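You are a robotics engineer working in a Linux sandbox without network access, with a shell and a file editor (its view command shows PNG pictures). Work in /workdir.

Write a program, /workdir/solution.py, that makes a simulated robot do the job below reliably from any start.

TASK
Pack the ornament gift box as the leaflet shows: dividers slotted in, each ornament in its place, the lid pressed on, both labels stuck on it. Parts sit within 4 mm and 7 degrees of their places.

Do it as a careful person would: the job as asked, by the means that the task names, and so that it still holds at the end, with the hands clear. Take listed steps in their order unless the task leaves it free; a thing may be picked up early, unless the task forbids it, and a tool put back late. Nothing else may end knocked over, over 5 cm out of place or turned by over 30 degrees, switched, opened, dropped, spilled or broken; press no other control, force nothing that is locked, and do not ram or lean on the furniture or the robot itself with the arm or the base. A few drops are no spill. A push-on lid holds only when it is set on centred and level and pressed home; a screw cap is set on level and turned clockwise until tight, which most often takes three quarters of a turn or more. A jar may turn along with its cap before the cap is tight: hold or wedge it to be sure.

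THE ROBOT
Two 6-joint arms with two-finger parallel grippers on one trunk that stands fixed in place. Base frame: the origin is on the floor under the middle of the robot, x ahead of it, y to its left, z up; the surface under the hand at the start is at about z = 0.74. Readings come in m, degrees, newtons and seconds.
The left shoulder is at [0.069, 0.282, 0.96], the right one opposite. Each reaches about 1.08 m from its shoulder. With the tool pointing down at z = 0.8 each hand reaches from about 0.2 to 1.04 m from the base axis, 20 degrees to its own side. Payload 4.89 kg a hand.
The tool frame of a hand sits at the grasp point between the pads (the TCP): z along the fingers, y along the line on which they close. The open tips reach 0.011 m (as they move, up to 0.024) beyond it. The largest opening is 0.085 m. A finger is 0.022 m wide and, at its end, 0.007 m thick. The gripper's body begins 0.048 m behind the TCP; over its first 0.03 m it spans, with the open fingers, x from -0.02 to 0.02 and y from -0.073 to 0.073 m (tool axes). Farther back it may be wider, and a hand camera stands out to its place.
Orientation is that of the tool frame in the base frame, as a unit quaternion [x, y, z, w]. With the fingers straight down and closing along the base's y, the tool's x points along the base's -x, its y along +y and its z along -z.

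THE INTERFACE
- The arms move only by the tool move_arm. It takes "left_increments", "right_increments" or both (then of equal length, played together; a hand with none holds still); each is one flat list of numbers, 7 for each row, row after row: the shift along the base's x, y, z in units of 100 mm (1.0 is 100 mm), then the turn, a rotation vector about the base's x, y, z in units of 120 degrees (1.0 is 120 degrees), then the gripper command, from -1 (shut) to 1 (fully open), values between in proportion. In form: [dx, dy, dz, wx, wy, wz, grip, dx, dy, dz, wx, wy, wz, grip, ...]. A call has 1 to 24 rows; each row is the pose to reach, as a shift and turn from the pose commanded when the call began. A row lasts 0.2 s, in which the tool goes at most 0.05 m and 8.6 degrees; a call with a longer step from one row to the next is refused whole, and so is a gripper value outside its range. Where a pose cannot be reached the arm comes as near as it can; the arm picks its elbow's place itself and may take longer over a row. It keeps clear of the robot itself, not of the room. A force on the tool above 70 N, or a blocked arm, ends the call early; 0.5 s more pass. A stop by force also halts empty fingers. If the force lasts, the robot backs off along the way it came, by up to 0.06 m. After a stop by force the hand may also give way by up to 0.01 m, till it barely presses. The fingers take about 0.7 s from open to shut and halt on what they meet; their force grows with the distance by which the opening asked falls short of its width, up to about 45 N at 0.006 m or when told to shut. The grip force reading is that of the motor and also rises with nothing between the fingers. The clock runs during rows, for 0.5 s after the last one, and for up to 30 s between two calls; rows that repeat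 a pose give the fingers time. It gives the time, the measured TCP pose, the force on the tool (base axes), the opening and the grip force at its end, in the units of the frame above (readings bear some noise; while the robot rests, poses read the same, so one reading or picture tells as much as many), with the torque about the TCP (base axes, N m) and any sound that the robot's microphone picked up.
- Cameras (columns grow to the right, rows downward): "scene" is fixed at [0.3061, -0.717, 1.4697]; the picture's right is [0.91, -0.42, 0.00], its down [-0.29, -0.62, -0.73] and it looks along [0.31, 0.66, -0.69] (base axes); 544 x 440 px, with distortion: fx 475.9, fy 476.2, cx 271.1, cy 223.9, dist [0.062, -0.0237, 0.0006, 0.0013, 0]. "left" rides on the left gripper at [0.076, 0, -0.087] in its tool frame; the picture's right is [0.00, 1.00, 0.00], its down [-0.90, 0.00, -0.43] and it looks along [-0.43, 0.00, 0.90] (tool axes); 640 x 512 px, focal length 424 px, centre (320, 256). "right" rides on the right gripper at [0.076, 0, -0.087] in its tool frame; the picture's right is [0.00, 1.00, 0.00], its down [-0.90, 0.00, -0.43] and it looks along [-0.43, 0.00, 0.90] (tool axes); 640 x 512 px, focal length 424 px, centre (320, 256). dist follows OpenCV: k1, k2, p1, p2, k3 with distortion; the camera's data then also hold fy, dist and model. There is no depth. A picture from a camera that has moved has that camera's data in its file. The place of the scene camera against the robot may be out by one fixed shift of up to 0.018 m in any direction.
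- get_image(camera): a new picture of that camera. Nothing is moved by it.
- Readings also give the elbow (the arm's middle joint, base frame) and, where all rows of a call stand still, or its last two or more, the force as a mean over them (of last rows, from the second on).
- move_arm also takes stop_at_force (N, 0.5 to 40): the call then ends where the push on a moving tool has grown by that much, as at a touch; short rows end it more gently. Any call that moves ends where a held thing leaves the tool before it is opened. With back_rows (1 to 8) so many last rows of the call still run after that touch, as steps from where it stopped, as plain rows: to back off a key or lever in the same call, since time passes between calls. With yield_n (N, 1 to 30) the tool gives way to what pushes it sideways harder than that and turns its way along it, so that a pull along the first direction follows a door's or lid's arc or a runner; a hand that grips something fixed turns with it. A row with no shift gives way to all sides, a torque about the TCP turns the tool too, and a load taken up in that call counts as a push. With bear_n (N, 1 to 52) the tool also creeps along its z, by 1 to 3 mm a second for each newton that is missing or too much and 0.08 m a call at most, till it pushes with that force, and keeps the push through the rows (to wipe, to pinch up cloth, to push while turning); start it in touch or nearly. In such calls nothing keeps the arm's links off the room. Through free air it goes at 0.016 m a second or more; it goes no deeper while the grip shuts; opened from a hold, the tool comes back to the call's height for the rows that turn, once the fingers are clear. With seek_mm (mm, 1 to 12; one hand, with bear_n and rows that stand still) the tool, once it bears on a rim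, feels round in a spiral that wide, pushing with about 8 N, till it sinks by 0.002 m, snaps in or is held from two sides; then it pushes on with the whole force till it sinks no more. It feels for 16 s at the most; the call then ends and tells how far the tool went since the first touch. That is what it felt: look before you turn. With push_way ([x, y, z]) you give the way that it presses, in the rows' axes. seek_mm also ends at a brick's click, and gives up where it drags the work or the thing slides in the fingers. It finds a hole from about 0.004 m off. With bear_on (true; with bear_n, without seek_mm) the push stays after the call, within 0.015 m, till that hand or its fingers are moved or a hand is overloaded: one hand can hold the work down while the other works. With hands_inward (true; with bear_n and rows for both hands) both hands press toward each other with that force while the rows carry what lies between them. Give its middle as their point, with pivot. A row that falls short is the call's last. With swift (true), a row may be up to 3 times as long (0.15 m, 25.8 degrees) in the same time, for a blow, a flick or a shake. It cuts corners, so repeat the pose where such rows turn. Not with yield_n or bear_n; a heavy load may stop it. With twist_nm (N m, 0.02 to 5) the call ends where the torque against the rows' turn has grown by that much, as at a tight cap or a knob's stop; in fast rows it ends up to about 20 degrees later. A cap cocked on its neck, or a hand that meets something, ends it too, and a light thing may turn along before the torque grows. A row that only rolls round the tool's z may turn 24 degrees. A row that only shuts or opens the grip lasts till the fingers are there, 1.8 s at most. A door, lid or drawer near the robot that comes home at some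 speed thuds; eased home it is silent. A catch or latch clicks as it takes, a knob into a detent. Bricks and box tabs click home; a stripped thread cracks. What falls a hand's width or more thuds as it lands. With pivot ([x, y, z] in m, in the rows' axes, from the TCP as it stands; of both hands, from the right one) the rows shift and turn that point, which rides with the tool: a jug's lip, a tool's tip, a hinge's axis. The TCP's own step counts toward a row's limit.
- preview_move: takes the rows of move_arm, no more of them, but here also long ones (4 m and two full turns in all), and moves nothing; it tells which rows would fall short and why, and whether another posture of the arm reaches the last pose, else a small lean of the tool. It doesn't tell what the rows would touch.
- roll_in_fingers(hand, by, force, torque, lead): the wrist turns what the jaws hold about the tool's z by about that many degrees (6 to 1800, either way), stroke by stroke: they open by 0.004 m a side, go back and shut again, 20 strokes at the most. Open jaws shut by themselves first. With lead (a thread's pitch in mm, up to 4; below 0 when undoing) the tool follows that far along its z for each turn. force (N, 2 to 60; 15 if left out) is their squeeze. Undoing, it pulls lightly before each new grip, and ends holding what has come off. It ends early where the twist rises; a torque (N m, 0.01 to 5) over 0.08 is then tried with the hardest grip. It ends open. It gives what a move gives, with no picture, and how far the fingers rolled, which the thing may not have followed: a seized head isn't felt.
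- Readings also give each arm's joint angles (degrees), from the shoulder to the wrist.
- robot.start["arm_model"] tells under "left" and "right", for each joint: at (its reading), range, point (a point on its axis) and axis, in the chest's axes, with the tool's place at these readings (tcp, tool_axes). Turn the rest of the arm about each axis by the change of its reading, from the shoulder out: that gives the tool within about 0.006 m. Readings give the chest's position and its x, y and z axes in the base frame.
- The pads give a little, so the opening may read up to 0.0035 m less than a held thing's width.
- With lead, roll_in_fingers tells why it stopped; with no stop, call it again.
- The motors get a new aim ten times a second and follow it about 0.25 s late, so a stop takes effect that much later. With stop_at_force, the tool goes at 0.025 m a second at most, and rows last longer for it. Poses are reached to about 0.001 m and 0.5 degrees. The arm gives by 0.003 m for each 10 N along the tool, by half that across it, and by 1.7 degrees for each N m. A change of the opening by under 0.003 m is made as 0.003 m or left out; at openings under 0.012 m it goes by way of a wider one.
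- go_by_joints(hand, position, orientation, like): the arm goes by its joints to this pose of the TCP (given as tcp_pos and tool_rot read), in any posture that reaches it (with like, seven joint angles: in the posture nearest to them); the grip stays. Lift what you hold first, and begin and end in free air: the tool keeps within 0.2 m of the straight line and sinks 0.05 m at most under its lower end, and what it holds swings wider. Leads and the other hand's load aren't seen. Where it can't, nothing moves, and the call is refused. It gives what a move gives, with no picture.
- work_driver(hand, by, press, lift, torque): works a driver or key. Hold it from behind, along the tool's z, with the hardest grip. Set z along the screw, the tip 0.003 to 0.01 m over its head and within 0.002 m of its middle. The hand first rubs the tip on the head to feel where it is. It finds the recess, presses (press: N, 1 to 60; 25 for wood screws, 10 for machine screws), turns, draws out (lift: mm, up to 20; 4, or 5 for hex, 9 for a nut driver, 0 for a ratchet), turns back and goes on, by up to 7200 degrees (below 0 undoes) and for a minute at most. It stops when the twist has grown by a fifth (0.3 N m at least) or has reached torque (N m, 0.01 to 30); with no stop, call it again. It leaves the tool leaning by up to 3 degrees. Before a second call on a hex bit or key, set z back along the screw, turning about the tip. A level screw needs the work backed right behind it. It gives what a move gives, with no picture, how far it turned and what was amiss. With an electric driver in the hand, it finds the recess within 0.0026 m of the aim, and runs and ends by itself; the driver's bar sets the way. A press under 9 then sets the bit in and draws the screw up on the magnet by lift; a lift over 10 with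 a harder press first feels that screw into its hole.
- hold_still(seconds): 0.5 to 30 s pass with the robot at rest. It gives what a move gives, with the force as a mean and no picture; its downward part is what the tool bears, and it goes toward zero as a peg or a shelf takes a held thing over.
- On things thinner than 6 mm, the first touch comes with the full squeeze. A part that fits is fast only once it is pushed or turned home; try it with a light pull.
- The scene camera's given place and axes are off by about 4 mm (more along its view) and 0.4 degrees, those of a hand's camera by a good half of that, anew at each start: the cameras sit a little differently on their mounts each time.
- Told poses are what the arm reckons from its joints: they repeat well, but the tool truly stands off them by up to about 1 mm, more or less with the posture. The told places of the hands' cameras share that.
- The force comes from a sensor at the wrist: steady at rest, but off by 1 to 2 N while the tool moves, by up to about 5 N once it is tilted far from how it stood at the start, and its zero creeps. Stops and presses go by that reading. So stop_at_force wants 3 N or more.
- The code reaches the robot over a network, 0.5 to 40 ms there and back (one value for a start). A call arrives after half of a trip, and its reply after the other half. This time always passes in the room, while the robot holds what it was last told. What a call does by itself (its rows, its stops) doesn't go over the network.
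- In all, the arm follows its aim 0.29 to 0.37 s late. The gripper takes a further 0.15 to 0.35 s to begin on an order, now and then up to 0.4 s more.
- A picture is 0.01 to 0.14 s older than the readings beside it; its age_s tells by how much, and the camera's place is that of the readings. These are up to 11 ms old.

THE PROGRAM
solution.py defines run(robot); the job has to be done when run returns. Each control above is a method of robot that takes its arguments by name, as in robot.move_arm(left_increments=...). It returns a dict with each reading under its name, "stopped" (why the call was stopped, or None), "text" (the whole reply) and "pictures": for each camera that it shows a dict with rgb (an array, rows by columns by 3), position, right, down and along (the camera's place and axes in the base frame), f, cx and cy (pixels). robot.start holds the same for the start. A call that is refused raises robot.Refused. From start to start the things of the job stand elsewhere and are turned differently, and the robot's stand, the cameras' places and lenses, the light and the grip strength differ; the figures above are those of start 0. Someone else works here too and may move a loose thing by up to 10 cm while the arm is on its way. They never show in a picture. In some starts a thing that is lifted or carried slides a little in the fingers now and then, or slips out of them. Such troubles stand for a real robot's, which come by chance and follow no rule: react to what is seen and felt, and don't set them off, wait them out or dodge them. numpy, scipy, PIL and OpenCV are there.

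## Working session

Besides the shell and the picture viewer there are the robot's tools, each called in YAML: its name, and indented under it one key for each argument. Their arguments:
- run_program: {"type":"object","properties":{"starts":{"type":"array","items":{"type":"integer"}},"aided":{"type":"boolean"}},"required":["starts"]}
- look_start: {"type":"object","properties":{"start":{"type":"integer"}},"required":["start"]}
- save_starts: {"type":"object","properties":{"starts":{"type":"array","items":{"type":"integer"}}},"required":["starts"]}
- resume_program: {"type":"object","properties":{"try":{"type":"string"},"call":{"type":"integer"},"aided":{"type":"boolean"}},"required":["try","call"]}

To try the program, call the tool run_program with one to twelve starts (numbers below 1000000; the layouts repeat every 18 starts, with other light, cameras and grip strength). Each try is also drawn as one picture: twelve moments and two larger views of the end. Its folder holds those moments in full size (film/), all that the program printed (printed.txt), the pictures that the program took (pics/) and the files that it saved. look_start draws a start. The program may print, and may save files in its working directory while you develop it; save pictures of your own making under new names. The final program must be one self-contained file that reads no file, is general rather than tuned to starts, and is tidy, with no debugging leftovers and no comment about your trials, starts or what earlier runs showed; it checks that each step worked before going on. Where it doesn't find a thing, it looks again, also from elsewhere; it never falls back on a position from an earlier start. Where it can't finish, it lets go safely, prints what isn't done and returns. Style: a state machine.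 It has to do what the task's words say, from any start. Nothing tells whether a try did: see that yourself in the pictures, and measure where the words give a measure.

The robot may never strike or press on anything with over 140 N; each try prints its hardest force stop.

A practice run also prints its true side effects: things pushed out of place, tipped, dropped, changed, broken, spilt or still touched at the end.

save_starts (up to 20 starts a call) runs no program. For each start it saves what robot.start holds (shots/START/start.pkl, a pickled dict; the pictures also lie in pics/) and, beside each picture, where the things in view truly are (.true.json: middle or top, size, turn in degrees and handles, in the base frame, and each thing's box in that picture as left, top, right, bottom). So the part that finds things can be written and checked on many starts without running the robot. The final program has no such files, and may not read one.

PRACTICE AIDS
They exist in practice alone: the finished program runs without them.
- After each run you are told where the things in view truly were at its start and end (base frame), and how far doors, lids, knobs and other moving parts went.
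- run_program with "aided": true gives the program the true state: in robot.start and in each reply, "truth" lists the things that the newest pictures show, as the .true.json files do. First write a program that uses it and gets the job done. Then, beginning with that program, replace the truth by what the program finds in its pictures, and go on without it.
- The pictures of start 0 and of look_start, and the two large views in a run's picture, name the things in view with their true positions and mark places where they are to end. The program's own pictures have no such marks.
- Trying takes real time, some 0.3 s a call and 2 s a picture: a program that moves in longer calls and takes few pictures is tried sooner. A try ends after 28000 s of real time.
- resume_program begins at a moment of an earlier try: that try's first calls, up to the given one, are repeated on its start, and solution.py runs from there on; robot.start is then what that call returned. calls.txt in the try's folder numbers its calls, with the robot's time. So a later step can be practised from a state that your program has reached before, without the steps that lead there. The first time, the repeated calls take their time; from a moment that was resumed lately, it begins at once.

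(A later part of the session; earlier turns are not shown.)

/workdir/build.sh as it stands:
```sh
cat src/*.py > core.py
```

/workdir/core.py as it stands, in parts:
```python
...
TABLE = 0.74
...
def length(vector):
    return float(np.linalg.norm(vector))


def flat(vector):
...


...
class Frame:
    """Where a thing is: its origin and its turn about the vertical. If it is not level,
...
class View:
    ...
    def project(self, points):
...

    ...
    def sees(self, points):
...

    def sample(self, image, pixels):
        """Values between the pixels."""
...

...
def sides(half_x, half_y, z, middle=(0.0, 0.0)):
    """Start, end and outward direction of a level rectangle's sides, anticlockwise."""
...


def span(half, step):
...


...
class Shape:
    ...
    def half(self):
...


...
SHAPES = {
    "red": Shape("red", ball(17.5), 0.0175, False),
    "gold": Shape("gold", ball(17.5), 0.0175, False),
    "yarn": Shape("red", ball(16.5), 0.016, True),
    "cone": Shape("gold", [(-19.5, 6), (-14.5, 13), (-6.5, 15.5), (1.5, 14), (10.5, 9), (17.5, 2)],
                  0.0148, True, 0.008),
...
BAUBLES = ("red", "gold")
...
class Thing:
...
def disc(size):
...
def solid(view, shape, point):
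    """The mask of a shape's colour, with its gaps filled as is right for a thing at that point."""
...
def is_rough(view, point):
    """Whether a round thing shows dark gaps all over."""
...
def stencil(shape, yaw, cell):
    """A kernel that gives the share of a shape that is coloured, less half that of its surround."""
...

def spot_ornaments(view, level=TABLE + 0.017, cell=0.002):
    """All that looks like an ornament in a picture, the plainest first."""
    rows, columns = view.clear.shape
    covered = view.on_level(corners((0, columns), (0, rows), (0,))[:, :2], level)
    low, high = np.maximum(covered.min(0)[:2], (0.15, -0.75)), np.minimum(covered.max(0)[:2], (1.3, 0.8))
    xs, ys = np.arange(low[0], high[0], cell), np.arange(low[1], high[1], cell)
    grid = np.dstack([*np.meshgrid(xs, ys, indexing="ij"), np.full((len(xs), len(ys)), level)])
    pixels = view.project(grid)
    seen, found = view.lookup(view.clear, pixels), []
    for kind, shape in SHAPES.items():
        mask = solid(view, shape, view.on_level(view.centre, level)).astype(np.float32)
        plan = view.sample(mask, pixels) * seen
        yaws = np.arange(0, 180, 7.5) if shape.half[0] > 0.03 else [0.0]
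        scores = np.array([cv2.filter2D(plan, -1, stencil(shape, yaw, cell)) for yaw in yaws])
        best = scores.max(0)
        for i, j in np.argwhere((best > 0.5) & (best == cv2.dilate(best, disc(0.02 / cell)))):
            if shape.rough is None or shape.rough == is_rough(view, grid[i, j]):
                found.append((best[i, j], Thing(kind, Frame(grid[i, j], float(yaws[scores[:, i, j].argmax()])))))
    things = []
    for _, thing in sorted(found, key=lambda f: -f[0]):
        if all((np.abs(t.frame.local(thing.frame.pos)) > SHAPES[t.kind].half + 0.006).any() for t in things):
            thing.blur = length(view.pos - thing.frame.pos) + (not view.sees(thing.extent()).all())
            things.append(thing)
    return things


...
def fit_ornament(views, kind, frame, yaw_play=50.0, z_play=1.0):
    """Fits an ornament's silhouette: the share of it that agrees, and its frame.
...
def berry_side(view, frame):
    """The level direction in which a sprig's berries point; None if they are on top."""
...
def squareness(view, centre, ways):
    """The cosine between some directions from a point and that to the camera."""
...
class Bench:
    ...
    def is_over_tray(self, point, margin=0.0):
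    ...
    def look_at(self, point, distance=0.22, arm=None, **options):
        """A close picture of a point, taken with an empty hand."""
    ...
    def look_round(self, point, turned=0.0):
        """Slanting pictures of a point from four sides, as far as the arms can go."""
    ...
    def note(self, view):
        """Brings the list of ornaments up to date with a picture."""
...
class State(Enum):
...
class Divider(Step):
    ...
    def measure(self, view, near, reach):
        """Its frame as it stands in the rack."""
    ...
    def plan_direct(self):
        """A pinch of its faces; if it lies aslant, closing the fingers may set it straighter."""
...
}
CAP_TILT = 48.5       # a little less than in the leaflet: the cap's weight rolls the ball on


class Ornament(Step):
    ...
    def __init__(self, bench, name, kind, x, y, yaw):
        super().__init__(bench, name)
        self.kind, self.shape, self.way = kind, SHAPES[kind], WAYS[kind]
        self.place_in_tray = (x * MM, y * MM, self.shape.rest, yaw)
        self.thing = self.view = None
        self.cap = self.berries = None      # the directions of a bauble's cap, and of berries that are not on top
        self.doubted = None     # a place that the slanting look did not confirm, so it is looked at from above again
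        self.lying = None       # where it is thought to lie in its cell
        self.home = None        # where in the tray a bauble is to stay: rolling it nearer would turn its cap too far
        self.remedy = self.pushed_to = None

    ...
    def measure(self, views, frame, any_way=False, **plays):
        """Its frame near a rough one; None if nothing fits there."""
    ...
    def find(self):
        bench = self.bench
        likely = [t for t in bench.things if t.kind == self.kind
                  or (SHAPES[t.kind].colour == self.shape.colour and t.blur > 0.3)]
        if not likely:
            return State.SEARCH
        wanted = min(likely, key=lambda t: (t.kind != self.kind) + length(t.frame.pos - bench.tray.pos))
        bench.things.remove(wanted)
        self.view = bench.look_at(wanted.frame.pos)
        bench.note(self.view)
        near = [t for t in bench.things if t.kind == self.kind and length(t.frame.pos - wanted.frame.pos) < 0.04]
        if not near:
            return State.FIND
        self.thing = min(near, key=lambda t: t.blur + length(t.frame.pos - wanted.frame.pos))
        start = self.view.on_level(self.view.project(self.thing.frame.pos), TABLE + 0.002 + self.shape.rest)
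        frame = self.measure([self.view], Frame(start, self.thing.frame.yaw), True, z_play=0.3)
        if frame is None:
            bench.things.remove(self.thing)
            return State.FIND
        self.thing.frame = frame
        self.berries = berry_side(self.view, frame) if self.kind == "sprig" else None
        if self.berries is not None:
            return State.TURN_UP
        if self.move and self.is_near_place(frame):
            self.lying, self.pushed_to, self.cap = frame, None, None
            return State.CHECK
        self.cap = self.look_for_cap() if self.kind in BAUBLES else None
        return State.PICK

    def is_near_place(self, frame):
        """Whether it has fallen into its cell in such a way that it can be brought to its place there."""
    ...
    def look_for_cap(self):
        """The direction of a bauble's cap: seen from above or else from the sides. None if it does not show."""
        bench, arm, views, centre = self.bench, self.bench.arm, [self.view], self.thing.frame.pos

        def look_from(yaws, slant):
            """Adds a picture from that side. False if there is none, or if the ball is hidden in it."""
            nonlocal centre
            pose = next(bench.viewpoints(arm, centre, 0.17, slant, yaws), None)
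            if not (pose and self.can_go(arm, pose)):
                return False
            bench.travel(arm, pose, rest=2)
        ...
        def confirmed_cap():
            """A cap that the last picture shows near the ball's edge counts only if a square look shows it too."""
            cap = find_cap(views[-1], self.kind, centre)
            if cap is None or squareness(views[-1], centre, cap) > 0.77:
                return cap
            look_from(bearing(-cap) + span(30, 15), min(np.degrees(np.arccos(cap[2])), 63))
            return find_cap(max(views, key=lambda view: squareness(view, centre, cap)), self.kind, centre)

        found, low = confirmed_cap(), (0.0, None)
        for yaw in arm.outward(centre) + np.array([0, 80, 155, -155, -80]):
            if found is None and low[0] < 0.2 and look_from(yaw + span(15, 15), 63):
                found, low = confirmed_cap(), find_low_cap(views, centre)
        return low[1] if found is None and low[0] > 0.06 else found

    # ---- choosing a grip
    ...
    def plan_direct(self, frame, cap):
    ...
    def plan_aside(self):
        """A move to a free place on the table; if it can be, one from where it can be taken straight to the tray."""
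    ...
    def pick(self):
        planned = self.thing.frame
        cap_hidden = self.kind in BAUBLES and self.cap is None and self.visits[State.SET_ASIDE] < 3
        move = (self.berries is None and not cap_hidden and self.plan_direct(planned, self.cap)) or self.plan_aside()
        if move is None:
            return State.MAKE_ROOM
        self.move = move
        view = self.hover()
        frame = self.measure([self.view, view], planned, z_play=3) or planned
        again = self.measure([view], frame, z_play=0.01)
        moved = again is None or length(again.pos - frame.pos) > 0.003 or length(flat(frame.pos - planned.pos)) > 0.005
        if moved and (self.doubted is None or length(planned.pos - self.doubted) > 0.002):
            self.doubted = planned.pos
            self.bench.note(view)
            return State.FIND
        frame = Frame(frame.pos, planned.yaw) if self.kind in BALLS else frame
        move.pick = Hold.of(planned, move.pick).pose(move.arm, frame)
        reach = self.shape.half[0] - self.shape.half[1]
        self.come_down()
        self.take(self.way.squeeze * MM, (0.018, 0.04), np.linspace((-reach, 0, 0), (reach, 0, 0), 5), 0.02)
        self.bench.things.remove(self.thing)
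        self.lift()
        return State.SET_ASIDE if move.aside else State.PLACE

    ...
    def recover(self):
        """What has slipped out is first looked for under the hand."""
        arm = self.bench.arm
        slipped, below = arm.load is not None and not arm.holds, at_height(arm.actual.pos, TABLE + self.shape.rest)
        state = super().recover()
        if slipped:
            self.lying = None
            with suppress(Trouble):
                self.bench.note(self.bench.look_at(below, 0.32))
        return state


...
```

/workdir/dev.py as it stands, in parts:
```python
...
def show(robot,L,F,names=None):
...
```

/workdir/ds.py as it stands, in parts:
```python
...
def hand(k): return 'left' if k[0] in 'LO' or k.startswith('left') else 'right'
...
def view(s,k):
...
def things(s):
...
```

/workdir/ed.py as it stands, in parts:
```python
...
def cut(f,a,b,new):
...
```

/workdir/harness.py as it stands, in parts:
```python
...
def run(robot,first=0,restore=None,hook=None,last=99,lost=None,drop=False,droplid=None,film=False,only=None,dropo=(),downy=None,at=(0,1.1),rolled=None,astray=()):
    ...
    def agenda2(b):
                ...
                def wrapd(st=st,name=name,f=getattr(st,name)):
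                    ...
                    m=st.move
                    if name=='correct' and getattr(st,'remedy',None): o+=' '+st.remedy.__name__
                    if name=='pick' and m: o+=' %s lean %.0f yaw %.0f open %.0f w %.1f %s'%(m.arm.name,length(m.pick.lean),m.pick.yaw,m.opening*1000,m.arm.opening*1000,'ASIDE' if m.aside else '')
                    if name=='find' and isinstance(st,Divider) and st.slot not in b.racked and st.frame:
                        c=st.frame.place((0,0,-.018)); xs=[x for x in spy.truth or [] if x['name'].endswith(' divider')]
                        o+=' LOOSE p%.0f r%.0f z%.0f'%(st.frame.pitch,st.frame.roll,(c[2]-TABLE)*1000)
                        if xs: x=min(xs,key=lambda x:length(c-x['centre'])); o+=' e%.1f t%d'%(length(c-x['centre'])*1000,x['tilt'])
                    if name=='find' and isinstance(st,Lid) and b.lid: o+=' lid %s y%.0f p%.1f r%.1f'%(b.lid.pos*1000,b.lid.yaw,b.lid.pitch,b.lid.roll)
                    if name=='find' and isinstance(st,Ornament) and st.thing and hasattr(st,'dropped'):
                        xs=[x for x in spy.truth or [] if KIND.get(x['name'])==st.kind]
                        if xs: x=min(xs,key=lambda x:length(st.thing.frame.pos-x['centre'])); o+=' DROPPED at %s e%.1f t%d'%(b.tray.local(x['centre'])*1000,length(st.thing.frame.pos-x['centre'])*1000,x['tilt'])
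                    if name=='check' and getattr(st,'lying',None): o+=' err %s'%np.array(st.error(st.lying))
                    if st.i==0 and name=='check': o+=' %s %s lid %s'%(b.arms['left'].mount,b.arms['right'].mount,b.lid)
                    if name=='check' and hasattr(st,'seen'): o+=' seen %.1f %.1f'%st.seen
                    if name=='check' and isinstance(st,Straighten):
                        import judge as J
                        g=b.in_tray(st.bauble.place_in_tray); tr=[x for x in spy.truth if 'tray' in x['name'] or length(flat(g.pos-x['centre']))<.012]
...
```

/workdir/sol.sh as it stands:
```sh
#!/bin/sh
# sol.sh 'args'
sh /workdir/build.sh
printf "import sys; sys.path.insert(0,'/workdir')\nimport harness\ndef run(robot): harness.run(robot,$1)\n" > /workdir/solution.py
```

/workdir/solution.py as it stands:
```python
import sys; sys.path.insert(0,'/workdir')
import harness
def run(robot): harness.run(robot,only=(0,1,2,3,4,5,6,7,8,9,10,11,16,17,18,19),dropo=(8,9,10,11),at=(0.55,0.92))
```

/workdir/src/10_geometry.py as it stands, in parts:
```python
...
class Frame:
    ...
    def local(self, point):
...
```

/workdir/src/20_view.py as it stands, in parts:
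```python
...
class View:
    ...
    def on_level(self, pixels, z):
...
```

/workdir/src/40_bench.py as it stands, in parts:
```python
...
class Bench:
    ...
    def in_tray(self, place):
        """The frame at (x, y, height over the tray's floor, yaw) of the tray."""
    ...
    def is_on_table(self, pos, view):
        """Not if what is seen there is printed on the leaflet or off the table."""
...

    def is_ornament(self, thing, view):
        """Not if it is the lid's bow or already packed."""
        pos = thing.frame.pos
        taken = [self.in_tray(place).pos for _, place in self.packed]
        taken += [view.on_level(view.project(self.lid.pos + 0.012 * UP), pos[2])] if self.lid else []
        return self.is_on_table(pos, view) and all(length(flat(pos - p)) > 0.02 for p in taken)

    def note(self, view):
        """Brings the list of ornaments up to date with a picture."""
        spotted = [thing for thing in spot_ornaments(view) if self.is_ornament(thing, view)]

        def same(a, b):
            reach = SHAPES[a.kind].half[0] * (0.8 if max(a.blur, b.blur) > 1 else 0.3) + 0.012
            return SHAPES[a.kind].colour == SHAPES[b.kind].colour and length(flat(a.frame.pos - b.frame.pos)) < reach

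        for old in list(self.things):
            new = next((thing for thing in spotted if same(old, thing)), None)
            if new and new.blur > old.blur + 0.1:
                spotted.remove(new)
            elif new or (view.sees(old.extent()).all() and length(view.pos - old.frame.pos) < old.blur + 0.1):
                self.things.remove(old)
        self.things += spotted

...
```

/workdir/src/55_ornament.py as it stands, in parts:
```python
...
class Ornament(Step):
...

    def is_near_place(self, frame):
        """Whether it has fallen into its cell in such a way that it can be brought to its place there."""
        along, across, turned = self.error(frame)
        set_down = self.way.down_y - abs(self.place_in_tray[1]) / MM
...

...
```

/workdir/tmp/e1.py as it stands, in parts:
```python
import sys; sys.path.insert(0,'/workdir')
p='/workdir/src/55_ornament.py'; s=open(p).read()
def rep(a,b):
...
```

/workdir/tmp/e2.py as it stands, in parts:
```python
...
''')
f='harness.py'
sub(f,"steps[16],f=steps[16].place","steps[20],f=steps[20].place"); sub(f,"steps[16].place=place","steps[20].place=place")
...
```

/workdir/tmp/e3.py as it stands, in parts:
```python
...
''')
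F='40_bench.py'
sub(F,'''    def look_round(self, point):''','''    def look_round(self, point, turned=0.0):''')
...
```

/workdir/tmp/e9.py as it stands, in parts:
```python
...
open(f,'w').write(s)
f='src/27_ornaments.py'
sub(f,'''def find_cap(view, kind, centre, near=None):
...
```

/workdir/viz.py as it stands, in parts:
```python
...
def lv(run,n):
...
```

```bash
cd /workdir && cat ed.py && rm -rf tmp/src_108 && cp -r src tmp/src_108 && python3 - <<'E'
import re
def sub(f,a,b):
    s=open(f).read(); assert s.count(a)==1,(f,a,s.count(a)); open(f,'w').write(s.replace(a,b))
f='src/27_ornaments.py'
sub(f,'''def spot_ornaments(view, level=TABLE + 0.017, cell=0.002):
''','''def level_grid(xs, ys, z):
    return np.dstack([*np.meshgrid(xs, ys, indexing="ij"), np.full((len(xs), len(ys)), z)])


def spot_in_plan(plan, grid, shape, cell):
    """Score and frame of each place where the plan of a colour, drawn on a grid, shows a shape."""
    yaws = np.arange(0, 180, 7.5) if shape.half[0] > 0.03 else [0.0]
    scores = np.array([cv2.filter2D(plan, -1, stencil(shape, yaw, cell)) for yaw in yaws])
    best = scores.max(0)
    return [(best[i, j], Frame(grid[i, j], float(yaws[scores[:, i, j].argmax()])))
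            for i, j in np.argwhere((best > 0.5) & (best == cv2.dilate(best, disc(0.02 / cell))))]


def spot_in_space(views, shape, point, cell=0.002):
    """Frames round a point, at any height, where pictures from several sides agree on a shape; the plainest first."""
    masks, found = [solid(view, shape, point).astype(np.float32) for view in views], []
    for z in TABLE + shape.rest + np.arange(0, 0.056, 0.004):
        grid = level_grid(point[0] + span(0.17, cell), point[1] + span(0.17, cell), z)
        seen = np.array([view.sees(grid) for view in views])
        shares = np.array([view.sample(mask, view.project(grid)) for view, mask in zip(views, masks)])
        plan = ((shares * seen).sum(0) / np.maximum(seen.sum(0), 2)) ** 2
        found += spot_in_plan(plan.astype(np.float32), grid, shape, cell)
    frames = []
    for _, frame in sorted(found, key=lambda f: -f[0]):
        if all(length(frame.pos - other.pos) > 0.027 for other in frames):
            frames.append(frame)
    return [frame for frame in frames if shape.rough is None
            or np.mean([shape.rough == is_rough(view, frame.pos) for view in views]) > 0.5]


def spot_ornaments(view, level=TABLE + 0.017, cell=0.002):
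''')
sub(f,'''    xs, ys = np.arange(low[0], high[0], cell), np.arange(low[1], high[1], cell)
    grid = np.dstack([*np.meshgrid(xs, ys, indexing="ij"), np.full((len(xs), len(ys)), level)])
''','''    grid = level_grid(np.arange(low[0], high[0], cell), np.arange(low[1], high[1], cell), level)
''')
sub(f,'''        plan = view.sample(mask, pixels) * seen
        yaws = np.arange(0, 180, 7.5) if shape.half[0] > 0.03 else [0.0]
        scores = np.array([cv2.filter2D(plan, -1, stencil(shape, yaw, cell)) for yaw in yaws])
        best = scores.max(0)
        for i, j in np.argwhere((best > 0.5) & (best == cv2.dilate(best, disc(0.02 / cell)))):
            if shape.rough is None or shape.rough == is_rough(view, grid[i, j]):
                found.append((best[i, j], Thing(kind, Frame(grid[i, j], float(yaws[scores[:, i, j].argmax()])))))
''','''        for score, frame in spot_in_plan(view.sample(mask, pixels) * seen, grid, shape, cell):
            if shape.rough is None or shape.rough == is_rough(view, frame.pos):
                found.append((score, Thing(kind, frame)))
''')
f='src/55_ornament.py'
sub(f,'''        self.doubted = None     # a place''','''        self.sure = True        # that it is seen well enough to go straight to the tray
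        self.doubted = None     # a place''')
sub(f,'''        frame = self.measure([self.view], Frame(start, self.thing.frame.yaw), True, z_play=0.3)
        if frame is None:
            bench.things.remove(self.thing)
            return State.FIND
''','''        has_fallen = self.visits[State.RECOVER] or self.doubted is not None or bench.is_over_tray(start)
        if has_fallen and self.find_perched(start, 0.04):
            return State.PICK
        frame = self.measure([self.view], Frame(start, self.thing.frame.yaw), True, z_play=0.3)
        if frame is None:
            bench.things.remove(self.thing)
            return State.FIND
''')
sub(f,'''        self.cap = self.look_for_cap() if self.kind in BAUBLES else None
        return State.PICK

''','''        self.cap, self.sure = self.look_for_cap() if self.kind in BAUBLES else (None, True)
        return State.PICK

    def find_perched(self, point, reach):
        """Looks from all round for one that lies on top of other things, within reach of a point. True if so."""
        bench = self.bench
        views = bench.look_round(point, 30 * self.visits[State.FIND])
        for spotted in spot_in_space(views, self.shape, point) if len(views) > 1 else ():
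            frame = length(flat(spotted.pos - point)) < reach and self.measure(views, spotted, True, z_play=5)
            if frame and frame.pos[2] > TABLE + self.shape.rest + 0.012:
                self.view, self.thing = bench.look_at(frame.pos), Thing(self.kind, frame)
                self.cap, self.berries, self.sure = None, None, False
                bench.things = [t for t in bench.things if SHAPES[t.kind].colour != self.shape.colour
                                or length(flat(t.frame.pos - frame.pos)) > 0.03] + [self.thing]
                return True
        return False

    def search(self):
        return State.PICK if self.find_perched(self.bench.tray.pos, 0.16) else super().search()

''')
sub(f,'''        """The direction of a bauble's cap: seen from above or else from the sides. None if it does not show."""
''','''        """The direction of a bauble's cap, from above or else from the sides, and whether it was seen squarely.
        The direction is None if the cap does not show."""
''')
sub(f,'''        return low[1] if found is None and low[0] > 0.06 else found
''','''        if found is None:
            return low[1] if low[0] > 0.06 else None, False
        return found, any(squareness(view, centre, found) > SQUARE for view in views)
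''')
sub(f,'squareness(views[-1], centre, cap) > 0.77','squareness(views[-1], centre, cap) > SQUARE')
sub(f,'''rolls the ball on
''','''rolls the ball on
SQUARE = 0.77         # the least squareness at which a cap's direction can be told well
''')
sub(f,'''        cap_hidden = self.kind in BAUBLES and self.cap is None and self.visits[State.SET_ASIDE] < 3
        move = (self.berries is None and not cap_hidden and self.plan_direct(planned, self.cap)) or self.plan_aside()
''','''        direct = self.berries is None and (self.sure or self.visits[State.SET_ASIDE] > 3)
        move = (direct and self.plan_direct(planned, self.cap)) or self.plan_aside()
''')
sub(f,'(0.018, 0.04), np','(0.018, 0.036), np')
sub(f,'''        """What has slipped out is first looked for under the hand."""''','''        """What has slipped out is first looked for under the hand, and on top of what is packed."""''')
sub(f,'''                self.bench.note(self.bench.look_at(below, 0.32))
        return state
''','''                self.bench.note(self.bench.look_at(below, 0.32))
        return State.PICK if slipped and self.find_perched(self.bench.tray.pos, 0.16) else state
''')
f='harness.py'
sub(f,'''if name=='find' and isinstance(st,Ornament) and st.thing and hasattr(st,'dropped'):''','''if name in('find','search','recover') and r in(State.PICK,State.CHECK,State.TURN_UP) and (name=='find' or r is State.PICK) and isinstance(st,Ornament) and st.thing and hasattr(st,'dropped'):''')
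E
sh sol.sh "dropo=(6,9,10,11,13,14,15),at=(0.8,1.0),last=19"; python3 -c "import core"; python3 -m pyflakes core.py 2>&1 | head
```

```text
def sub(f,a,b,n=1):
    f='/workdir/src/'+f if '/' not in f and f[0].isdigit() else f
    s=open(f).read(); assert s.count(a)>=1,(f,a[:60]); open(f,'w').write(s.replace(a,b,n))
def cut(f,a,b,new):
    f='/workdir/src/'+f if '/' not in f and f[0].isdigit() else f
    s=open(f).read(); i=s.index(a); j=s.index(b,i) if b else len(s); open(f,'w').write(s[:i]+new+s[j:])
python3.13: No module named pyflakes
```

```bash
cd /workdir && python3 - <<'E'
from ed import *
f='55_ornament.py'
cut(f,'''        has_fallen = self.visits''','''    def is_near_place''','''        may_have_fallen = self.visits[State.RECOVER] or self.doubted is not None or bench.is_over_tray(start)
        if may_have_fallen and self.find_perched(start, 0.04):
            return self.examine()
        frame = self.measure([self.view], Frame(start, self.thing.frame.yaw), True, z_play=0.3)
        if frame is None:
            bench.things.remove(self.thing)
            return State.FIND
        self.thing.frame = frame
        return self.examine()

    def search(self):
        return self.examine() if self.find_perched(self.bench.tray.pos, 0.16) else super().search()

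    def is_perched(self, frame):
        return frame.pos[2] > TABLE + self.shape.rest + 0.012

    def find_perched(self, point, reach):
        """Looks from all round for one that lies on top of other things, within reach of a point. True if one does."""
        bench = self.bench
        views = bench.look_round(point, 30 * self.visits[State.FIND])
        for spotted in spot_in_space(views, self.shape, point) if len(views) > 1 else ():
            frame = length(flat(spotted.pos - point)) < reach and self.measure(views, spotted, True, z_play=5)
            if frame and self.is_perched(frame) and bench.is_ornament(frame.pos, views[0]):
                self.view, self.thing = bench.look_at(frame.pos), Thing(self.kind, frame)
                self.forget_at(frame)
                bench.things.append(self.thing)
                return True
        return False

    def forget_at(self, frame):
        """Strikes what has been noted of its colour at a frame off the list of loose things."""
        self.bench.things = [t for t in self.bench.things if SHAPES[t.kind].colour != self.shape.colour
                             or (np.abs(frame.local(t.frame.pos)) > self.shape.half)[:2].any()]

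    def examine(self):
        """Sees which way up it lies, now that it is found, and tells what is to be done with it."""
        frame = self.thing.frame
        lies_level = not self.is_perched(frame)
        self.berries = berry_side(self.view, frame) if self.kind == "sprig" and lies_level else None
        if self.berries is not None:
            return State.TURN_UP
        if self.move and lies_level and self.is_near_place(frame):
            self.lying, self.pushed_to, self.cap = frame, None, None
            return State.CHECK
        self.cap, self.sure = self.look_for_cap() if self.kind in BAUBLES else (None, lies_level)
        return State.PICK

''')
sub(f,'''        bench.things = [t for t in bench.things if SHAPES[t.kind].colour != self.shape.colour
                        or (np.abs(frame.local(t.frame.pos)) > self.shape.half)[:2].any()]
        along,''','''        self.forget_at(frame)
        along,''')
sub(f,'return State.PICK if slipped and','return self.examine() if slipped and')
f='40_bench.py'
cut(f,'    def is_ornament','    def note','''    def is_ornament(self, pos, view):
        """Not if what is seen there is the lid's bow or already packed."""
        taken = [self.in_tray(place).pos for _, place in self.packed]
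        taken += [view.on_level(view.project(self.lid.pos + 0.012 * UP), pos[2])] if self.lid else []
        return self.is_on_table(pos, view) and all(length(pos - p) > 0.02 for p in taken)

''')
sub(f,'self.is_ornament(thing, view)','self.is_ornament(thing.frame.pos, view)')
E
grep -n "is_ornament" src/*.py; sh sol.sh "dropo=(6,9,10,11,13,14,15),at=(0.8,1.0),last=19"; python3 -c "import core"; sed -n 1,80p src/60_lid.py; sed -n 180,200p src/60_lid.py
```

```text
src/40_bench.py:199:    def is_ornament(self, pos, view):
src/40_bench.py:207:        spotted = [thing for thing in spot_ornaments(view) if self.is_ornament(thing.frame.pos, view)]
src/55_ornament.py:105:            if frame and self.is_perched(frame) and bench.is_ornament(frame.pos, views[0]):


# ------------------------------------------------------------------ the lid and its labels

LID_ON = RIM + 0.0025       # height of its top when it is home
BOW_MIDDLE = 0.008          # over the lid's top


def spot_bows(view):
    """The red patches that are too large for a ball, the largest first: each one's radius, and its place
    if it is on a lid that lies on the table."""
    level = LID_TOP + BOW_MIDDLE
    gaps = disc(0.014 * view.scale(view.on_level(view.centre, level)))
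    mask = cv2.morphologyEx((view.colours["red"] & view.clear).astype(np.uint8), cv2.MORPH_CLOSE, gaps)
    radii = cv2.distanceTransform(np.pad(mask, 1), cv2.DIST_L2, 5)[1:-1, 1:-1]
    peaks = np.argwhere((radii > 8) & (radii == cv2.dilate(radii, disc(25))))
    patches = [(radii[tuple(peak)] / view.scale(point), point)
               for peak, point in zip(peaks, view.on_level(peaks[:, ::-1], level))]
    return sorted((patch for patch in patches if 0.0163 < patch[0] < 0.03), key=lambda patch: -patch[0])


def fit_bow(view, point):
    return fit_ornament([view], "bow", Frame(point, 0.0), z_play=0.01)


def find_sloping_lid(views, point):
    """The lid at any height and slope, its bow being in line with a point in the first view:
    the share of its outline that agrees, and its frame."""
    spots = np.array([views[0].on_level(views[0].project(point), z) for z in np.arange(LID_TOP, RIM + 0.07, 0.002)])
    start = max((fit_ornament(views, "bow", Frame(spot, 0.0), z_play=10) for spot in spots[::4]), key=lambda f: f[0])
    ridges = [cv2.morphologyEx(view.smooth @ BLUISH, cv2.MORPH_TOPHAT, disc(7)) for view in views]
    ridges = [np.clip(ridge / (20 + np.abs(view.smooth @ BLUISH)), 0, 0.2) * view.clear
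              for view, ridge in zip(views, ridges)]
    bow, angles = start[1].pos, corners(span(90, 3), span(28, 4), span(28, 4))
    for reach in (0.005, 0.0025, 0.0015):
        axes = Rotation.from_euler("ZYX", angles, degrees=True).as_matrix()
        points = bow + (LID.points[::3] - BOW_MIDDLE * UP) @ axes.transpose(0, 2, 1)
        score = sum(view.lookup(cv2.dilate(ridge, disc(2 * reach * view.scale(bow))), view.project(points)).mean(1)
                    for view, ridge in zip(views, ridges))
        best = np.argsort(-score)[:40]
        angles = (angles[best, None] + 200 * reach * corners(*[span(2, 1)] * 3)).reshape(-1, 3)
    return max((fit_outline(views, LID, frame_from(bow - BOW_MIDDLE * way[:, 2], way), free=6)
                for way in axes[best[::5]]), key=lambda fit: fit[0])


class Lid(Step):
    """Takes the lid by its bow and presses it onto the tray."""

    def __init__(self, bench):
        super().__init__(bench, "the lid")
        self.snapped = False
        self.attempts = self.pushes = 0

    def measure(self):
        """Looks closely at each red thing that may be the bow until the lid shows under one."""
        bench = self.bench
        patches = sorted((patch for view in bench.views for patch in spot_bows(view)
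                          if bench.is_on_table(patch[1], view)), key=lambda patch: -patch[0])
        places = ([bench.lid.pos] if bench.lid else []) + [place for _, place in patches]
        for _ in range(5):
            if not places:
                break
            looked_at = places[0]
            view = bench.look_at(looked_at, 0.3, slant=10)
            seen = [place for _, place in spot_bows(view) if bench.is_on_table(place, view)]
            places = [place for place in seen + places if length(flat(place - looked_at)) > 0.05]
            for place in [place for place in seen if length(flat(place - looked_at)) <= 0.05][:1]:
                share, frame = fit_lid(view, fit_bow(view, place)[1].pos, LID_TOP)
                if share < 0.6:
                    views = [view] + bench.look_round(place)
                    share, frame = max((share, frame), find_sloping_lid(views, place), key=lambda fit: fit[0])
                if share > 0.35:
                    bench.lid = frame
                    bench.things = [t for t in bench.things if length(flat(t.frame.pos - frame.pos)) > 0.05]
                    return True
        bench.lid = None
        return False

    def find(self):
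        return State.PICK if self.measure() else State.SEARCH
        arm.grip(0.06)
        arm.go(arm.pose.backed(0.05), step=0.015, rest=0)
        return State.CHECK

    def check(self):
        bench = self.bench
        bench.lid = bench.lid or self.goal(0.0)
        if not self.snapped and self.pushes < 2:
            return State.FIND
        view = bench.look_at(bench.tray.pos, 0.3, slant=10)
        if not bench.track_tray(view):
            bench.refind_tray(bench.arm)
            return State.CHECK
        share, bow = fit_bow(view, self.goal(0.0, BOW_MIDDLE).pos)
        if share < 0.4 or length(flat(bow.pos - bench.tray.pos)) > 0.008:
            self.snapped = False
            return State.FIND
        bench.lid, self.flaw = self.goal(0.0), None if self.snapped else "it did not snap home"
        return State.DONE
```

```bash
cd /workdir && cat > t_p4.py <<'E'
from viz import *
import time
# survey views stand in for the look round
for r,ns,kind in (('123',(302,308,311,313,316,318,320),'gold'),('129',(413,419,422,424,427,429,431),'red'),('130',(262,264,270,273,275,278,280,282),'gold'),('132',(284,290,293,295,298,300,302),'gold'),('123',(375,377,379,381,383),'red')):
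    vs=[lv('runs/108_start'+r,n) for n in ns]; T=vs[0].tray; vs=[v for v in vs if v.sees(T.pos[None]).all()]
    t=time.time(); fr=spot_in_space(vs,SHAPES[kind],T.pos)
    print(r,len(vs),'%.1fs'%(time.time()-t),[(T.local(x['centre'])*1000).round() for x in vs[0].truth if x['name']==kind+' bauble'])
    for f in fr: s,g=fit_ornament(vs,kind,f,z_play=5); print('   ',(T.local(f.pos)*1000).round(),'%.2f'%s,(T.local(g.pos)*1000).round(1))
E
python3 t_p4.py
```

```text
123 3 0.2s [array([-82., -15.,   7.]), array([ 86., -62., -21.])]
    [-80. -16.   9.] 0.76 [-79.7 -16.3   6.1]
    [ 83. -61. -15.] 0.75 [ 83.1 -61.6 -17.2]
    [-82. -20. -19.] 0.73 [-79.8 -16.3   5.8]
129 3 0.2s [array([92., 18.,  5.]), array([ 85.,  61., -21.])]
    [ 91.  15. -27.] 0.96 [89.6 16.2  0.4]
    [89. 15.  1.] 0.97 [89.5 16.3  2. ]
    [-85.  22. -19.] 0.86 [-85.2  23.2 -20.4]
    [ 80. -26. -19.] 0.98 [ 81.5 -26.7 -26.5]
    [ 83.  62. -27.] 0.89 [ 82.7  61.8 -19.9]
    [83. 60.  1.] 0.88 [ 82.5  61.5 -13.9]
130 4 0.3s [array([ 93., -59., -22.]), array([ 92., -38.,   3.])]
    [ 91. -41.   1.] 0.56 [ 91.5 -40.8   0.3]
    [ 94. -41. -27.] 0.51 [ 91.5 -40.9   0.7]
132 3 0.2s [array([-93., -19.,   3.]), array([ 86., -61., -21.])]
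    [ 85. -62. -23.] 0.90 [ 85.5 -62.2 -23.7]
    [-90. -19.   9.] 0.67 [-91.5 -19.2   1.5]
    [-98. -20. -23.] 0.63 [-93.9 -19.7 -11.9]
    [ 76. -57.   5.] 0.90 [ 85.4 -62.2 -23.4]
123 2 0.2s [array([ -55., -557.,  -24.]), array([ 77., -41.,   5.])]
    [ 74. -43.   1.] 0.65 [ 74.5 -42.2   5.1]
```

```bash
cd /workdir; sh sol.sh "dropo=(7,9,10,11,13,14,15),at=(0.8,1.0),last=19"; cat solution.py
```

```text
import sys; sys.path.insert(0,'/workdir')
import harness
def run(robot): harness.run(robot,dropo=(7,9,10,11,13,14,15),at=(0.8,1.0),last=19)
```

run_program:
  starts: [133,134,135,136,137,138]
  aided: true

```text
start 133: the program ran to its end; ended at 1803 s after 865 calls; force stops 0; side effects: none; picture: runs/109_start133/film.png
truly, at the start (base frame, m): large kraft tray middle [0.67, 0.025, 0.762], turned -90.0 degrees; long divider middle [0.794, 0.014, 0.764], turned -95.0 degrees; short divider middle [0.828, 0.011, 0.764], turned -95.0 degrees; short divider middle [0.862, 0.009, 0.764], turned -95.0 degrees; red bauble middle [0.493, 0.402, 0.76], turned -143.0 degrees; red bauble middle [0.663, 0.25, 0.766], turned -90.0 degrees; gold bauble middle [0.409, 0.154, 0.76], turned -32.0 degrees; gold bauble middle [0.643, 0.189, 0.764], turned -60.0 degrees; red yarn ball middle [0.824, 0.358, 0.76], turned 122.0 degrees; red yarn ball middle [0.831, 0.427, 0.76], turned 52.0 degrees; gilded pine cone middle [0.723, 0.37, 0.759], turned 180.0 degrees; gilded pine cone middle [0.723, 0.25, 0.759], turned 0.0 degrees; berry sprig middle [0.527, 0.071, 0.754], turned 9.0 degrees; cinnamon bundle middle [0.737, 0.506, 0.752], turned 39.0 degrees; berry sprig middle [0.817, 0.24, 0.758], turned 97.0 degrees; cinnamon bundle middle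 [0.994, 0.297, 0.752], turned 141.0 degrees
truly, at the end (base frame, m): large kraft tray middle [0.667, 0.024, 0.762], turned -90.0 degrees; long divider middle [0.667, 0.025, 0.762], turned -90.0 degrees; short divider middle [0.668, 0.082, 0.762], turned 180.0 degrees; short divider middle [0.667, -0.033, 0.762], turned -180.0 degrees; red bauble middle [0.727, -0.062, 0.763], turned -12.0 degrees; red bauble middle [0.606, 0.111, 0.763], turned 45.0 degrees; gold bauble middle [0.606, -0.061, 0.763], turned -171.0 degrees; gold bauble middle [0.727, 0.11, 0.763], turned 159.0 degrees; red yarn ball middle [0.691, 0.109, 0.76], turned 28.0 degrees; red yarn ball middle [0.641, -0.06, 0.76], turned 143.0 degrees; gilded pine cone middle [0.691, -0.059, 0.76], turned -1.0 degrees; gilded pine cone middle [0.642, 0.109, 0.76], turned -179.0 degrees; berry sprig middle [0.645, 0.024, 0.758], turned -180.0 degrees; cinnamon bundle middle [0.727, 0.024, 0.756], turned -90.0 degrees; cinnamon bundle middle [0.605, 0.025, 0.756], turned 89.0 degrees; striped price label middle [0.512, -0.193, 0.78], turned -3.0 degrees
Not done: the second berry sprig (test drop 0.80)
calls 865 pics 238 t 1802.8

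start 134: the program ran to its end; ended at 2093 s after 914 calls; force stops 0; side effects: none; picture: runs/109_start134/film.png
truly, at the start (base frame, m): large kraft tray middle [0.662, -0.011, 0.762], turned 5.0 degrees; long divider middle [0.829, -0.058, 0.764], turned -79.0 degrees; short divider middle [0.862, -0.052, 0.764], turned -79.0 degrees; short divider middle [0.896, -0.045, 0.764], turned -79.0 degrees; red bauble middle [0.995, 0.304, 0.76], turned -84.0 degrees; red bauble middle [0.746, 0.421, 0.76], turned -143.0 degrees; gold bauble middle [0.46, 0.214, 0.76], turned 66.0 degrees; gold bauble middle [0.592, 0.231, 0.76], turned 51.0 degrees; red yarn ball middle [0.892, 0.118, 0.756], turned -155.0 degrees; red yarn ball middle [0.488, 0.34, 0.756], turned -113.0 degrees; gilded pine cone middle [0.773, 0.32, 0.759], turned 180.0 degrees; gilded pine cone middle [0.773, 0.2, 0.759], turned 0.0 degrees; berry sprig middle [0.828, 0.324, 0.758], turned 0.0 degrees; cinnamon bundle middle [1.004, 0.39, 0.752], turned 144.0 degrees; berry sprig middle [0.573, 0.432, 0.754], turned -12.0 degrees; cinnamon bundle middle [0.917, 0.214, 0.756], turned 178.0 degrees
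truly, at the end (base frame, m): large kraft tray middle [0.668, -0.01, 0.762], turned 5.0 degrees; long divider middle [0.669, -0.01, 0.762], turned -175.0 degrees; short divider middle [0.727, -0.005, 0.762], turned -91.0 degrees; short divider middle [0.612, -0.014, 0.762], turned -85.0 degrees; red bauble middle [0.584, -0.078, 0.763], turned -145.0 degrees; red bauble middle [0.748, 0.056, 0.763], turned 97.0 degrees; gold bauble middle [0.579, 0.043, 0.763], turned 90.0 degrees; gold bauble middle [0.756, -0.064, 0.763], turned -102.0 degrees; red yarn ball middle [0.753, -0.026, 0.76], turned -139.0 degrees; red yarn ball middle [0.581, 0.008, 0.76], turned 179.0 degrees; gilded pine cone middle [0.586, -0.041, 0.76], turned -85.0 degrees; gilded pine cone middle [0.748, 0.022, 0.759], turned 92.0 degrees; berry sprig middle [0.675, 0.021, 0.758], turned -85.0 degrees; cinnamon bundle middle [0.673, -0.069, 0.756], turned -176.0 degrees; berry sprig middle [0.573, 0.432, 0.754], turned -12.0 degrees; cinnamon bundle middle [0.661, 0.055, 0.756], turned -175.0 degrees
Not done: the first berry sprig (no arm can take it); the second berry sprig (it was not found); straightening the second gold bauble (its cap may point the wrong way)
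calls 914 pics 246 t 2093.0

start 135: the program ran to its end; ended at 2224 s after 968 calls; force stops 0; side effects: none; picture: runs/109_start135/film.png
truly, at the start (base frame, m): large kraft tray middle [0.579, -0.052, 0.762], turned 3.0 degrees; long divider middle [0.774, -0.123, 0.764], turned -108.0 degrees; short divider middle [0.806, -0.133, 0.764], turned -108.0 degrees; short divider middle [0.839, -0.143, 0.764], turned -108.0 degrees; red bauble middle [0.586, 0.366, 0.764], turned -52.0 degrees; red bauble middle [0.85, 0.432, 0.76], turned -161.0 degrees; gold bauble middle [0.624, 0.152, 0.76], turned 83.0 degrees; gold bauble middle [0.496, 0.169, 0.76], turned -129.0 degrees; red yarn ball middle [0.748, 0.091, 0.756], turned -80.0 degrees; red yarn ball middle [0.589, 0.167, 0.76], turned -90.0 degrees; gilded pine cone middle [0.723, 0.32, 0.759], turned 180.0 degrees; gilded pine cone middle [0.723, 0.2, 0.759], turned 0.0 degrees; berry sprig middle [0.914, 0.316, 0.754], turned -24.0 degrees; cinnamon bundle middle [0.787, 0.323, 0.756], turned -74.0 degrees; berry sprig middle [0.778, 0.198, 0.758], turned 0.0 degrees; cinnamon bundle middle [0.837, 0.197, 0.756], turned -90.0 degrees
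truly, at the end (base frame, m): large kraft tray middle [0.586, -0.056, 0.762], turned 1.0 degrees; long divider middle [0.587, -0.055, 0.762], turned -179.0 degrees; short divider middle [0.645, -0.054, 0.762], turned -92.0 degrees; short divider middle [0.529, -0.057, 0.762], turned -89.0 degrees; red bauble middle [0.671, 0.007, 0.763], turned -61.0 degrees; red bauble middle [0.5, -0.117, 0.763], turned -105.0 degrees; gold bauble middle [0.5, 0.003, 0.764], turned -87.0 degrees; gold bauble middle [0.673, -0.113, 0.763], turned 85.0 degrees; red yarn ball middle [0.67, -0.078, 0.76], turned -52.0 degrees; red yarn ball middle [0.494, -0.039, 0.76], turned 41.0 degrees; gilded pine cone middle [0.503, -0.082, 0.76], turned -88.0 degrees; gilded pine cone middle [0.668, -0.029, 0.76], turned 90.0 degrees; berry sprig middle [0.914, 0.316, 0.754], turned -24.0 degrees; cinnamon bundle middle [0.615, -0.037, 0.778], turned -4.0 degrees; berry sprig middle [0.466, 0.144, 0.755], turned 9.0 degrees; cinnamon bundle middle [0.586, 0.005, 0.756], turned 1.0 degrees
Not done: the second yarn ball (no arm can take it); the second cinnamon bundle (no arm can take it); the first berry sprig (test drop 0.84); the second berry sprig (test drop 0.91); straightening the second gold bauble (its cap may point the wrong way)
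calls 968 pics 289 t 2224.3

start 136: the program ran to its end; ended at 2493 s after 1058 calls; force stops 0; side effects: none; picture: runs/109_start136/film.png
truly, at the start (base frame, m): large kraft tray middle [0.525, -0.004, 0.762], turned 124.0 degrees; long divider middle [0.814, 0.046, 0.764], turned -111.0 degrees; short divider middle [0.846, 0.034, 0.764], turned -111.0 degrees; short divider middle [0.878, 0.022, 0.764], turned -111.0 degrees; red bauble middle [0.514, 0.184, 0.76], turned -7.0 degrees; red bauble middle [0.738, -0.014, 0.76], turned 80.0 degrees; gold bauble middle [0.907, 0.21, 0.764], turned -176.0 degrees; gold bauble middle [0.729, 0.133, 0.76], turned 116.0 degrees; red yarn ball middle [0.849, 0.233, 0.76], turned 60.0 degrees; red yarn ball middle [1.006, 0.402, 0.756], turned 176.0 degrees; gilded pine cone middle [0.773, 0.37, 0.759], turned 180.0 degrees; gilded pine cone middle [0.773, 0.25, 0.759], turned 0.0 degrees; berry sprig middle [0.775, 0.462, 0.757], turned -170.0 degrees; cinnamon bundle middle [0.624, 0.433, 0.756], turned -2.0 degrees; berry sprig middle [1.003, 0.325, 0.754], turned -111.0 degrees; cinnamon bundle middle [0.926, 0.47, 0.752], turned -163.0 degrees
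truly, at the end (base frame, m): large kraft tray middle [0.523, 0.004, 0.762], turned 123.0 degrees; long divider middle [0.522, 0.004, 0.762], turned -57.0 degrees; short divider middle [0.491, 0.052, 0.762], turned -142.0 degrees; short divider middle [0.554, -0.043, 0.762], turned -131.0 degrees; red bauble middle [0.428, 0.038, 0.764], turned -73.0 degrees; red bauble middle [0.607, -0.011, 0.768], turned 130.0 degrees; gold bauble middle [0.524, -0.107, 0.762], turned -20.0 degrees; gold bauble middle [0.528, 0.109, 0.763], turned 144.0 degrees; red yarn ball middle [0.497, 0.089, 0.76], turned 14.0 degrees; red yarn ball middle [0.622, -0.042, 0.761], turned -14.0 degrees; gilded pine cone middle [0.588, -0.055, 0.76], turned 34.0 degrees; gilded pine cone middle [0.463, 0.061, 0.76], turned -150.0 degrees; berry sprig middle [0.507, -0.009, 0.758], turned -147.0 degrees; cinnamon bundle middle [0.477, -0.034, 0.756], turned -56.0 degrees; berry sprig middle [0.428, -0.195, 0.755], turned -103.0 degrees; cinnamon bundle middle [0.681, 0.105, 0.752], turned 123.0 degrees
 second cinnamon bundle (it met something on the way down); the second berry sprig (the fingers met something on the way down); straightening the second gold bauble (it seems to be 9 mm and 0 degrees off its place); straightening the first red bauble (its cap may point the wrong way); straightening the second red bauble (it seems to be 8 mm and 0 degrees off its place)
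calls 1058 pics 297 t 2493.4

start 137: the program ran to its end; ended at 2048 s after 843 calls; force stops 0; side effects: none; picture: runs/109_start137/film.png
truly, at the start (base frame, m): large kraft tray middle [0.426, -0.063, 0.762], turned 175.0 degrees; long divider middle [0.667, -0.069, 0.764], turned -70.0 degrees; short divider middle [0.699, -0.058, 0.764], turned -70.0 degrees; short divider middle [0.731, -0.046, 0.764], turned -70.0 degrees; red bauble middle [0.413, 0.112, 0.76], turned -166.0 degrees; red bauble middle [0.532, 0.163, 0.764], turned -172.0 degrees; gold bauble middle [0.514, 0.446, 0.76], turned -75.0 degrees; gold bauble middle [0.353, 0.32, 0.76], turned 82.0 degrees; red yarn ball middle [0.532, 0.071, 0.756], turned 90.0 degrees; red yarn ball middle [0.354, 0.173, 0.756], turned -77.0 degrees; gilded pine cone middle [0.623, 0.32, 0.759], turned 180.0 degrees; gilded pine cone middle [0.623, 0.2, 0.759], turned 0.0 degrees; berry sprig middle [0.678, 0.324, 0.758], turned 0.0 degrees; cinnamon bundle middle [0.764, 0.305, 0.756], turned -137.0 degrees; berry sprig middle [0.622, 0.07, 0.754], turned -92.0 degrees; cinnamon bundle middle [0.742, 0.162, 0.756], turned 122.0 degrees
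truly, at the end (base frame, m): large kraft tray middle [0.43, -0.063, 0.762], turned 175.0 degrees; long divider middle [0.431, -0.063, 0.762], turned 175.0 degrees; short divider middle [0.374, -0.059, 0.762], turned -95.0 degrees; short divider middle [0.488, -0.068, 0.762], turned -101.0 degrees; red bauble middle [0.339, -0.118, 0.761], turned 114.0 degrees; red bauble middle [0.522, -0.011, 0.763], turned 69.0 degrees; gold bauble middle [0.506, -0.13, 0.764], turned -125.0 degrees; gold bauble middle [0.348, 0.004, 0.763], turned 89.0 degrees; red yarn ball middle [0.348, -0.03, 0.76], turned 109.0 degrees; red yarn ball middle [0.511, -0.094, 0.76], turned 107.0 degrees; gilded pine cone middle [0.514, -0.052, 0.76], turned 78.0 degrees; gilded pine cone middle [0.344, -0.076, 0.76], turned -95.0 degrees; berry sprig middle [0.428, -0.084, 0.758], turned -95.0 degrees; cinnamon bundle middle [0.434, 0.002, 0.756], turned 175.0 degrees; berry sprig middle [0.442, -0.031, 0.759], turned 80.0 degrees; cinnamon bundle middle [0.42, -0.122, 0.756], turned 174.0 degrees
Not done: the second berry sprig (test drop 0.91); straightening the second gold bauble (its cap may point the wrong way); straightening the first red bauble (its cap may point the wrong way); straightening the second red bauble (its cap may point the wrong way)
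calls 843 pics 238 t 2047.9

start 138: the program ran to its end; ended at 2073 s after 926 calls; force stops 0; side effects: none; picture: runs/109_start138/film.png
truly, at the start (base frame, m): large kraft tray middle [0.553, -0.073, 0.762], turned 82.0 degrees; long divider middle [0.753, -0.077, 0.764], turned -57.0 degrees; short divider middle [0.781, -0.059, 0.764], turned -57.0 degrees; short divider middle [0.81, -0.04, 0.764], turned -57.0 degrees; red bauble middle [0.799, 0.216, 0.764], turned -15.0 degrees; red bauble middle [0.663, 0.16, 0.764], turned -114.0 degrees; gold bauble middle [0.492, 0.35, 0.76], turned 162.0 degrees; gold bauble middle [0.689, 0.097, 0.76], turned 99.0 degrees; red yarn ball middle [0.627, 0.083, 0.756], turned -54.0 degrees; red yarn ball middle [0.512, 0.086, 0.756], turned 105.0 degrees; gilded pine cone middle [0.723, 0.32, 0.759], turned 180.0 degrees; gilded pine cone middle [0.723, 0.2, 0.759], turned 0.0 degrees; berry sprig middle [0.821, 0.439, 0.754], turned -106.0 degrees; cinnamon bundle middle [0.933, 0.231, 0.752], turned -3.0 degrees; berry sprig middle [0.815, 0.142, 0.758], turned 103.0 degrees; cinnamon bundle middle [0.953, 0.317, 0.752], turned 2.0 degrees
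truly, at the end (base frame, m): large kraft tray middle [0.552, -0.07, 0.762], turned 84.0 degrees; long divider middle [0.552, -0.069, 0.762], turned 84.0 degrees; short divider middle [0.559, -0.012, 0.762], turned -5.0 degrees; short divider middle [0.546, -0.126, 0.762], turned -9.0 degrees; red bauble middle [0.604, -0.162, 0.763], turned 164.0 degrees; red bauble middle [0.501, 0.023, 0.763], turned 146.0 degrees; gold bauble middle [0.482, -0.151, 0.761], turned -8.0 degrees; gold bauble middle [0.621, 0.01, 0.763], turned -17.0 degrees; red yarn ball middle [0.519, -0.152, 0.761], turned -126.0 degrees; red yarn ball middle [0.585, 0.01, 0.76], turned 86.0 degrees; gilded pine cone middle [0.566, -0.157, 0.76], turned -7.0 degrees; gilded pine cone middle [0.536, 0.016, 0.76], turned 175.0 degrees; berry sprig middle [0.359, -0.151, 0.755], turned 79.0 degrees; cinnamon bundle middle [0.491, -0.062, 0.756], turned -97.0 degrees; berry sprig middle [0.531, -0.066, 0.758], turned 174.0 degrees; cinnamon bundle middle [0.61, -0.048, 0.778], turned -96.0 degrees
Not done: the first gold bauble (it was not found); the second cinnamon bundle (the fingers met something on the way down); the second berry sprig (test drop 0.80); straightening the second gold bauble (its cap may point the wrong way); straightening the second red bauble (its cap may point the wrong way)
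calls 926 pics 281 t 2072.9
```

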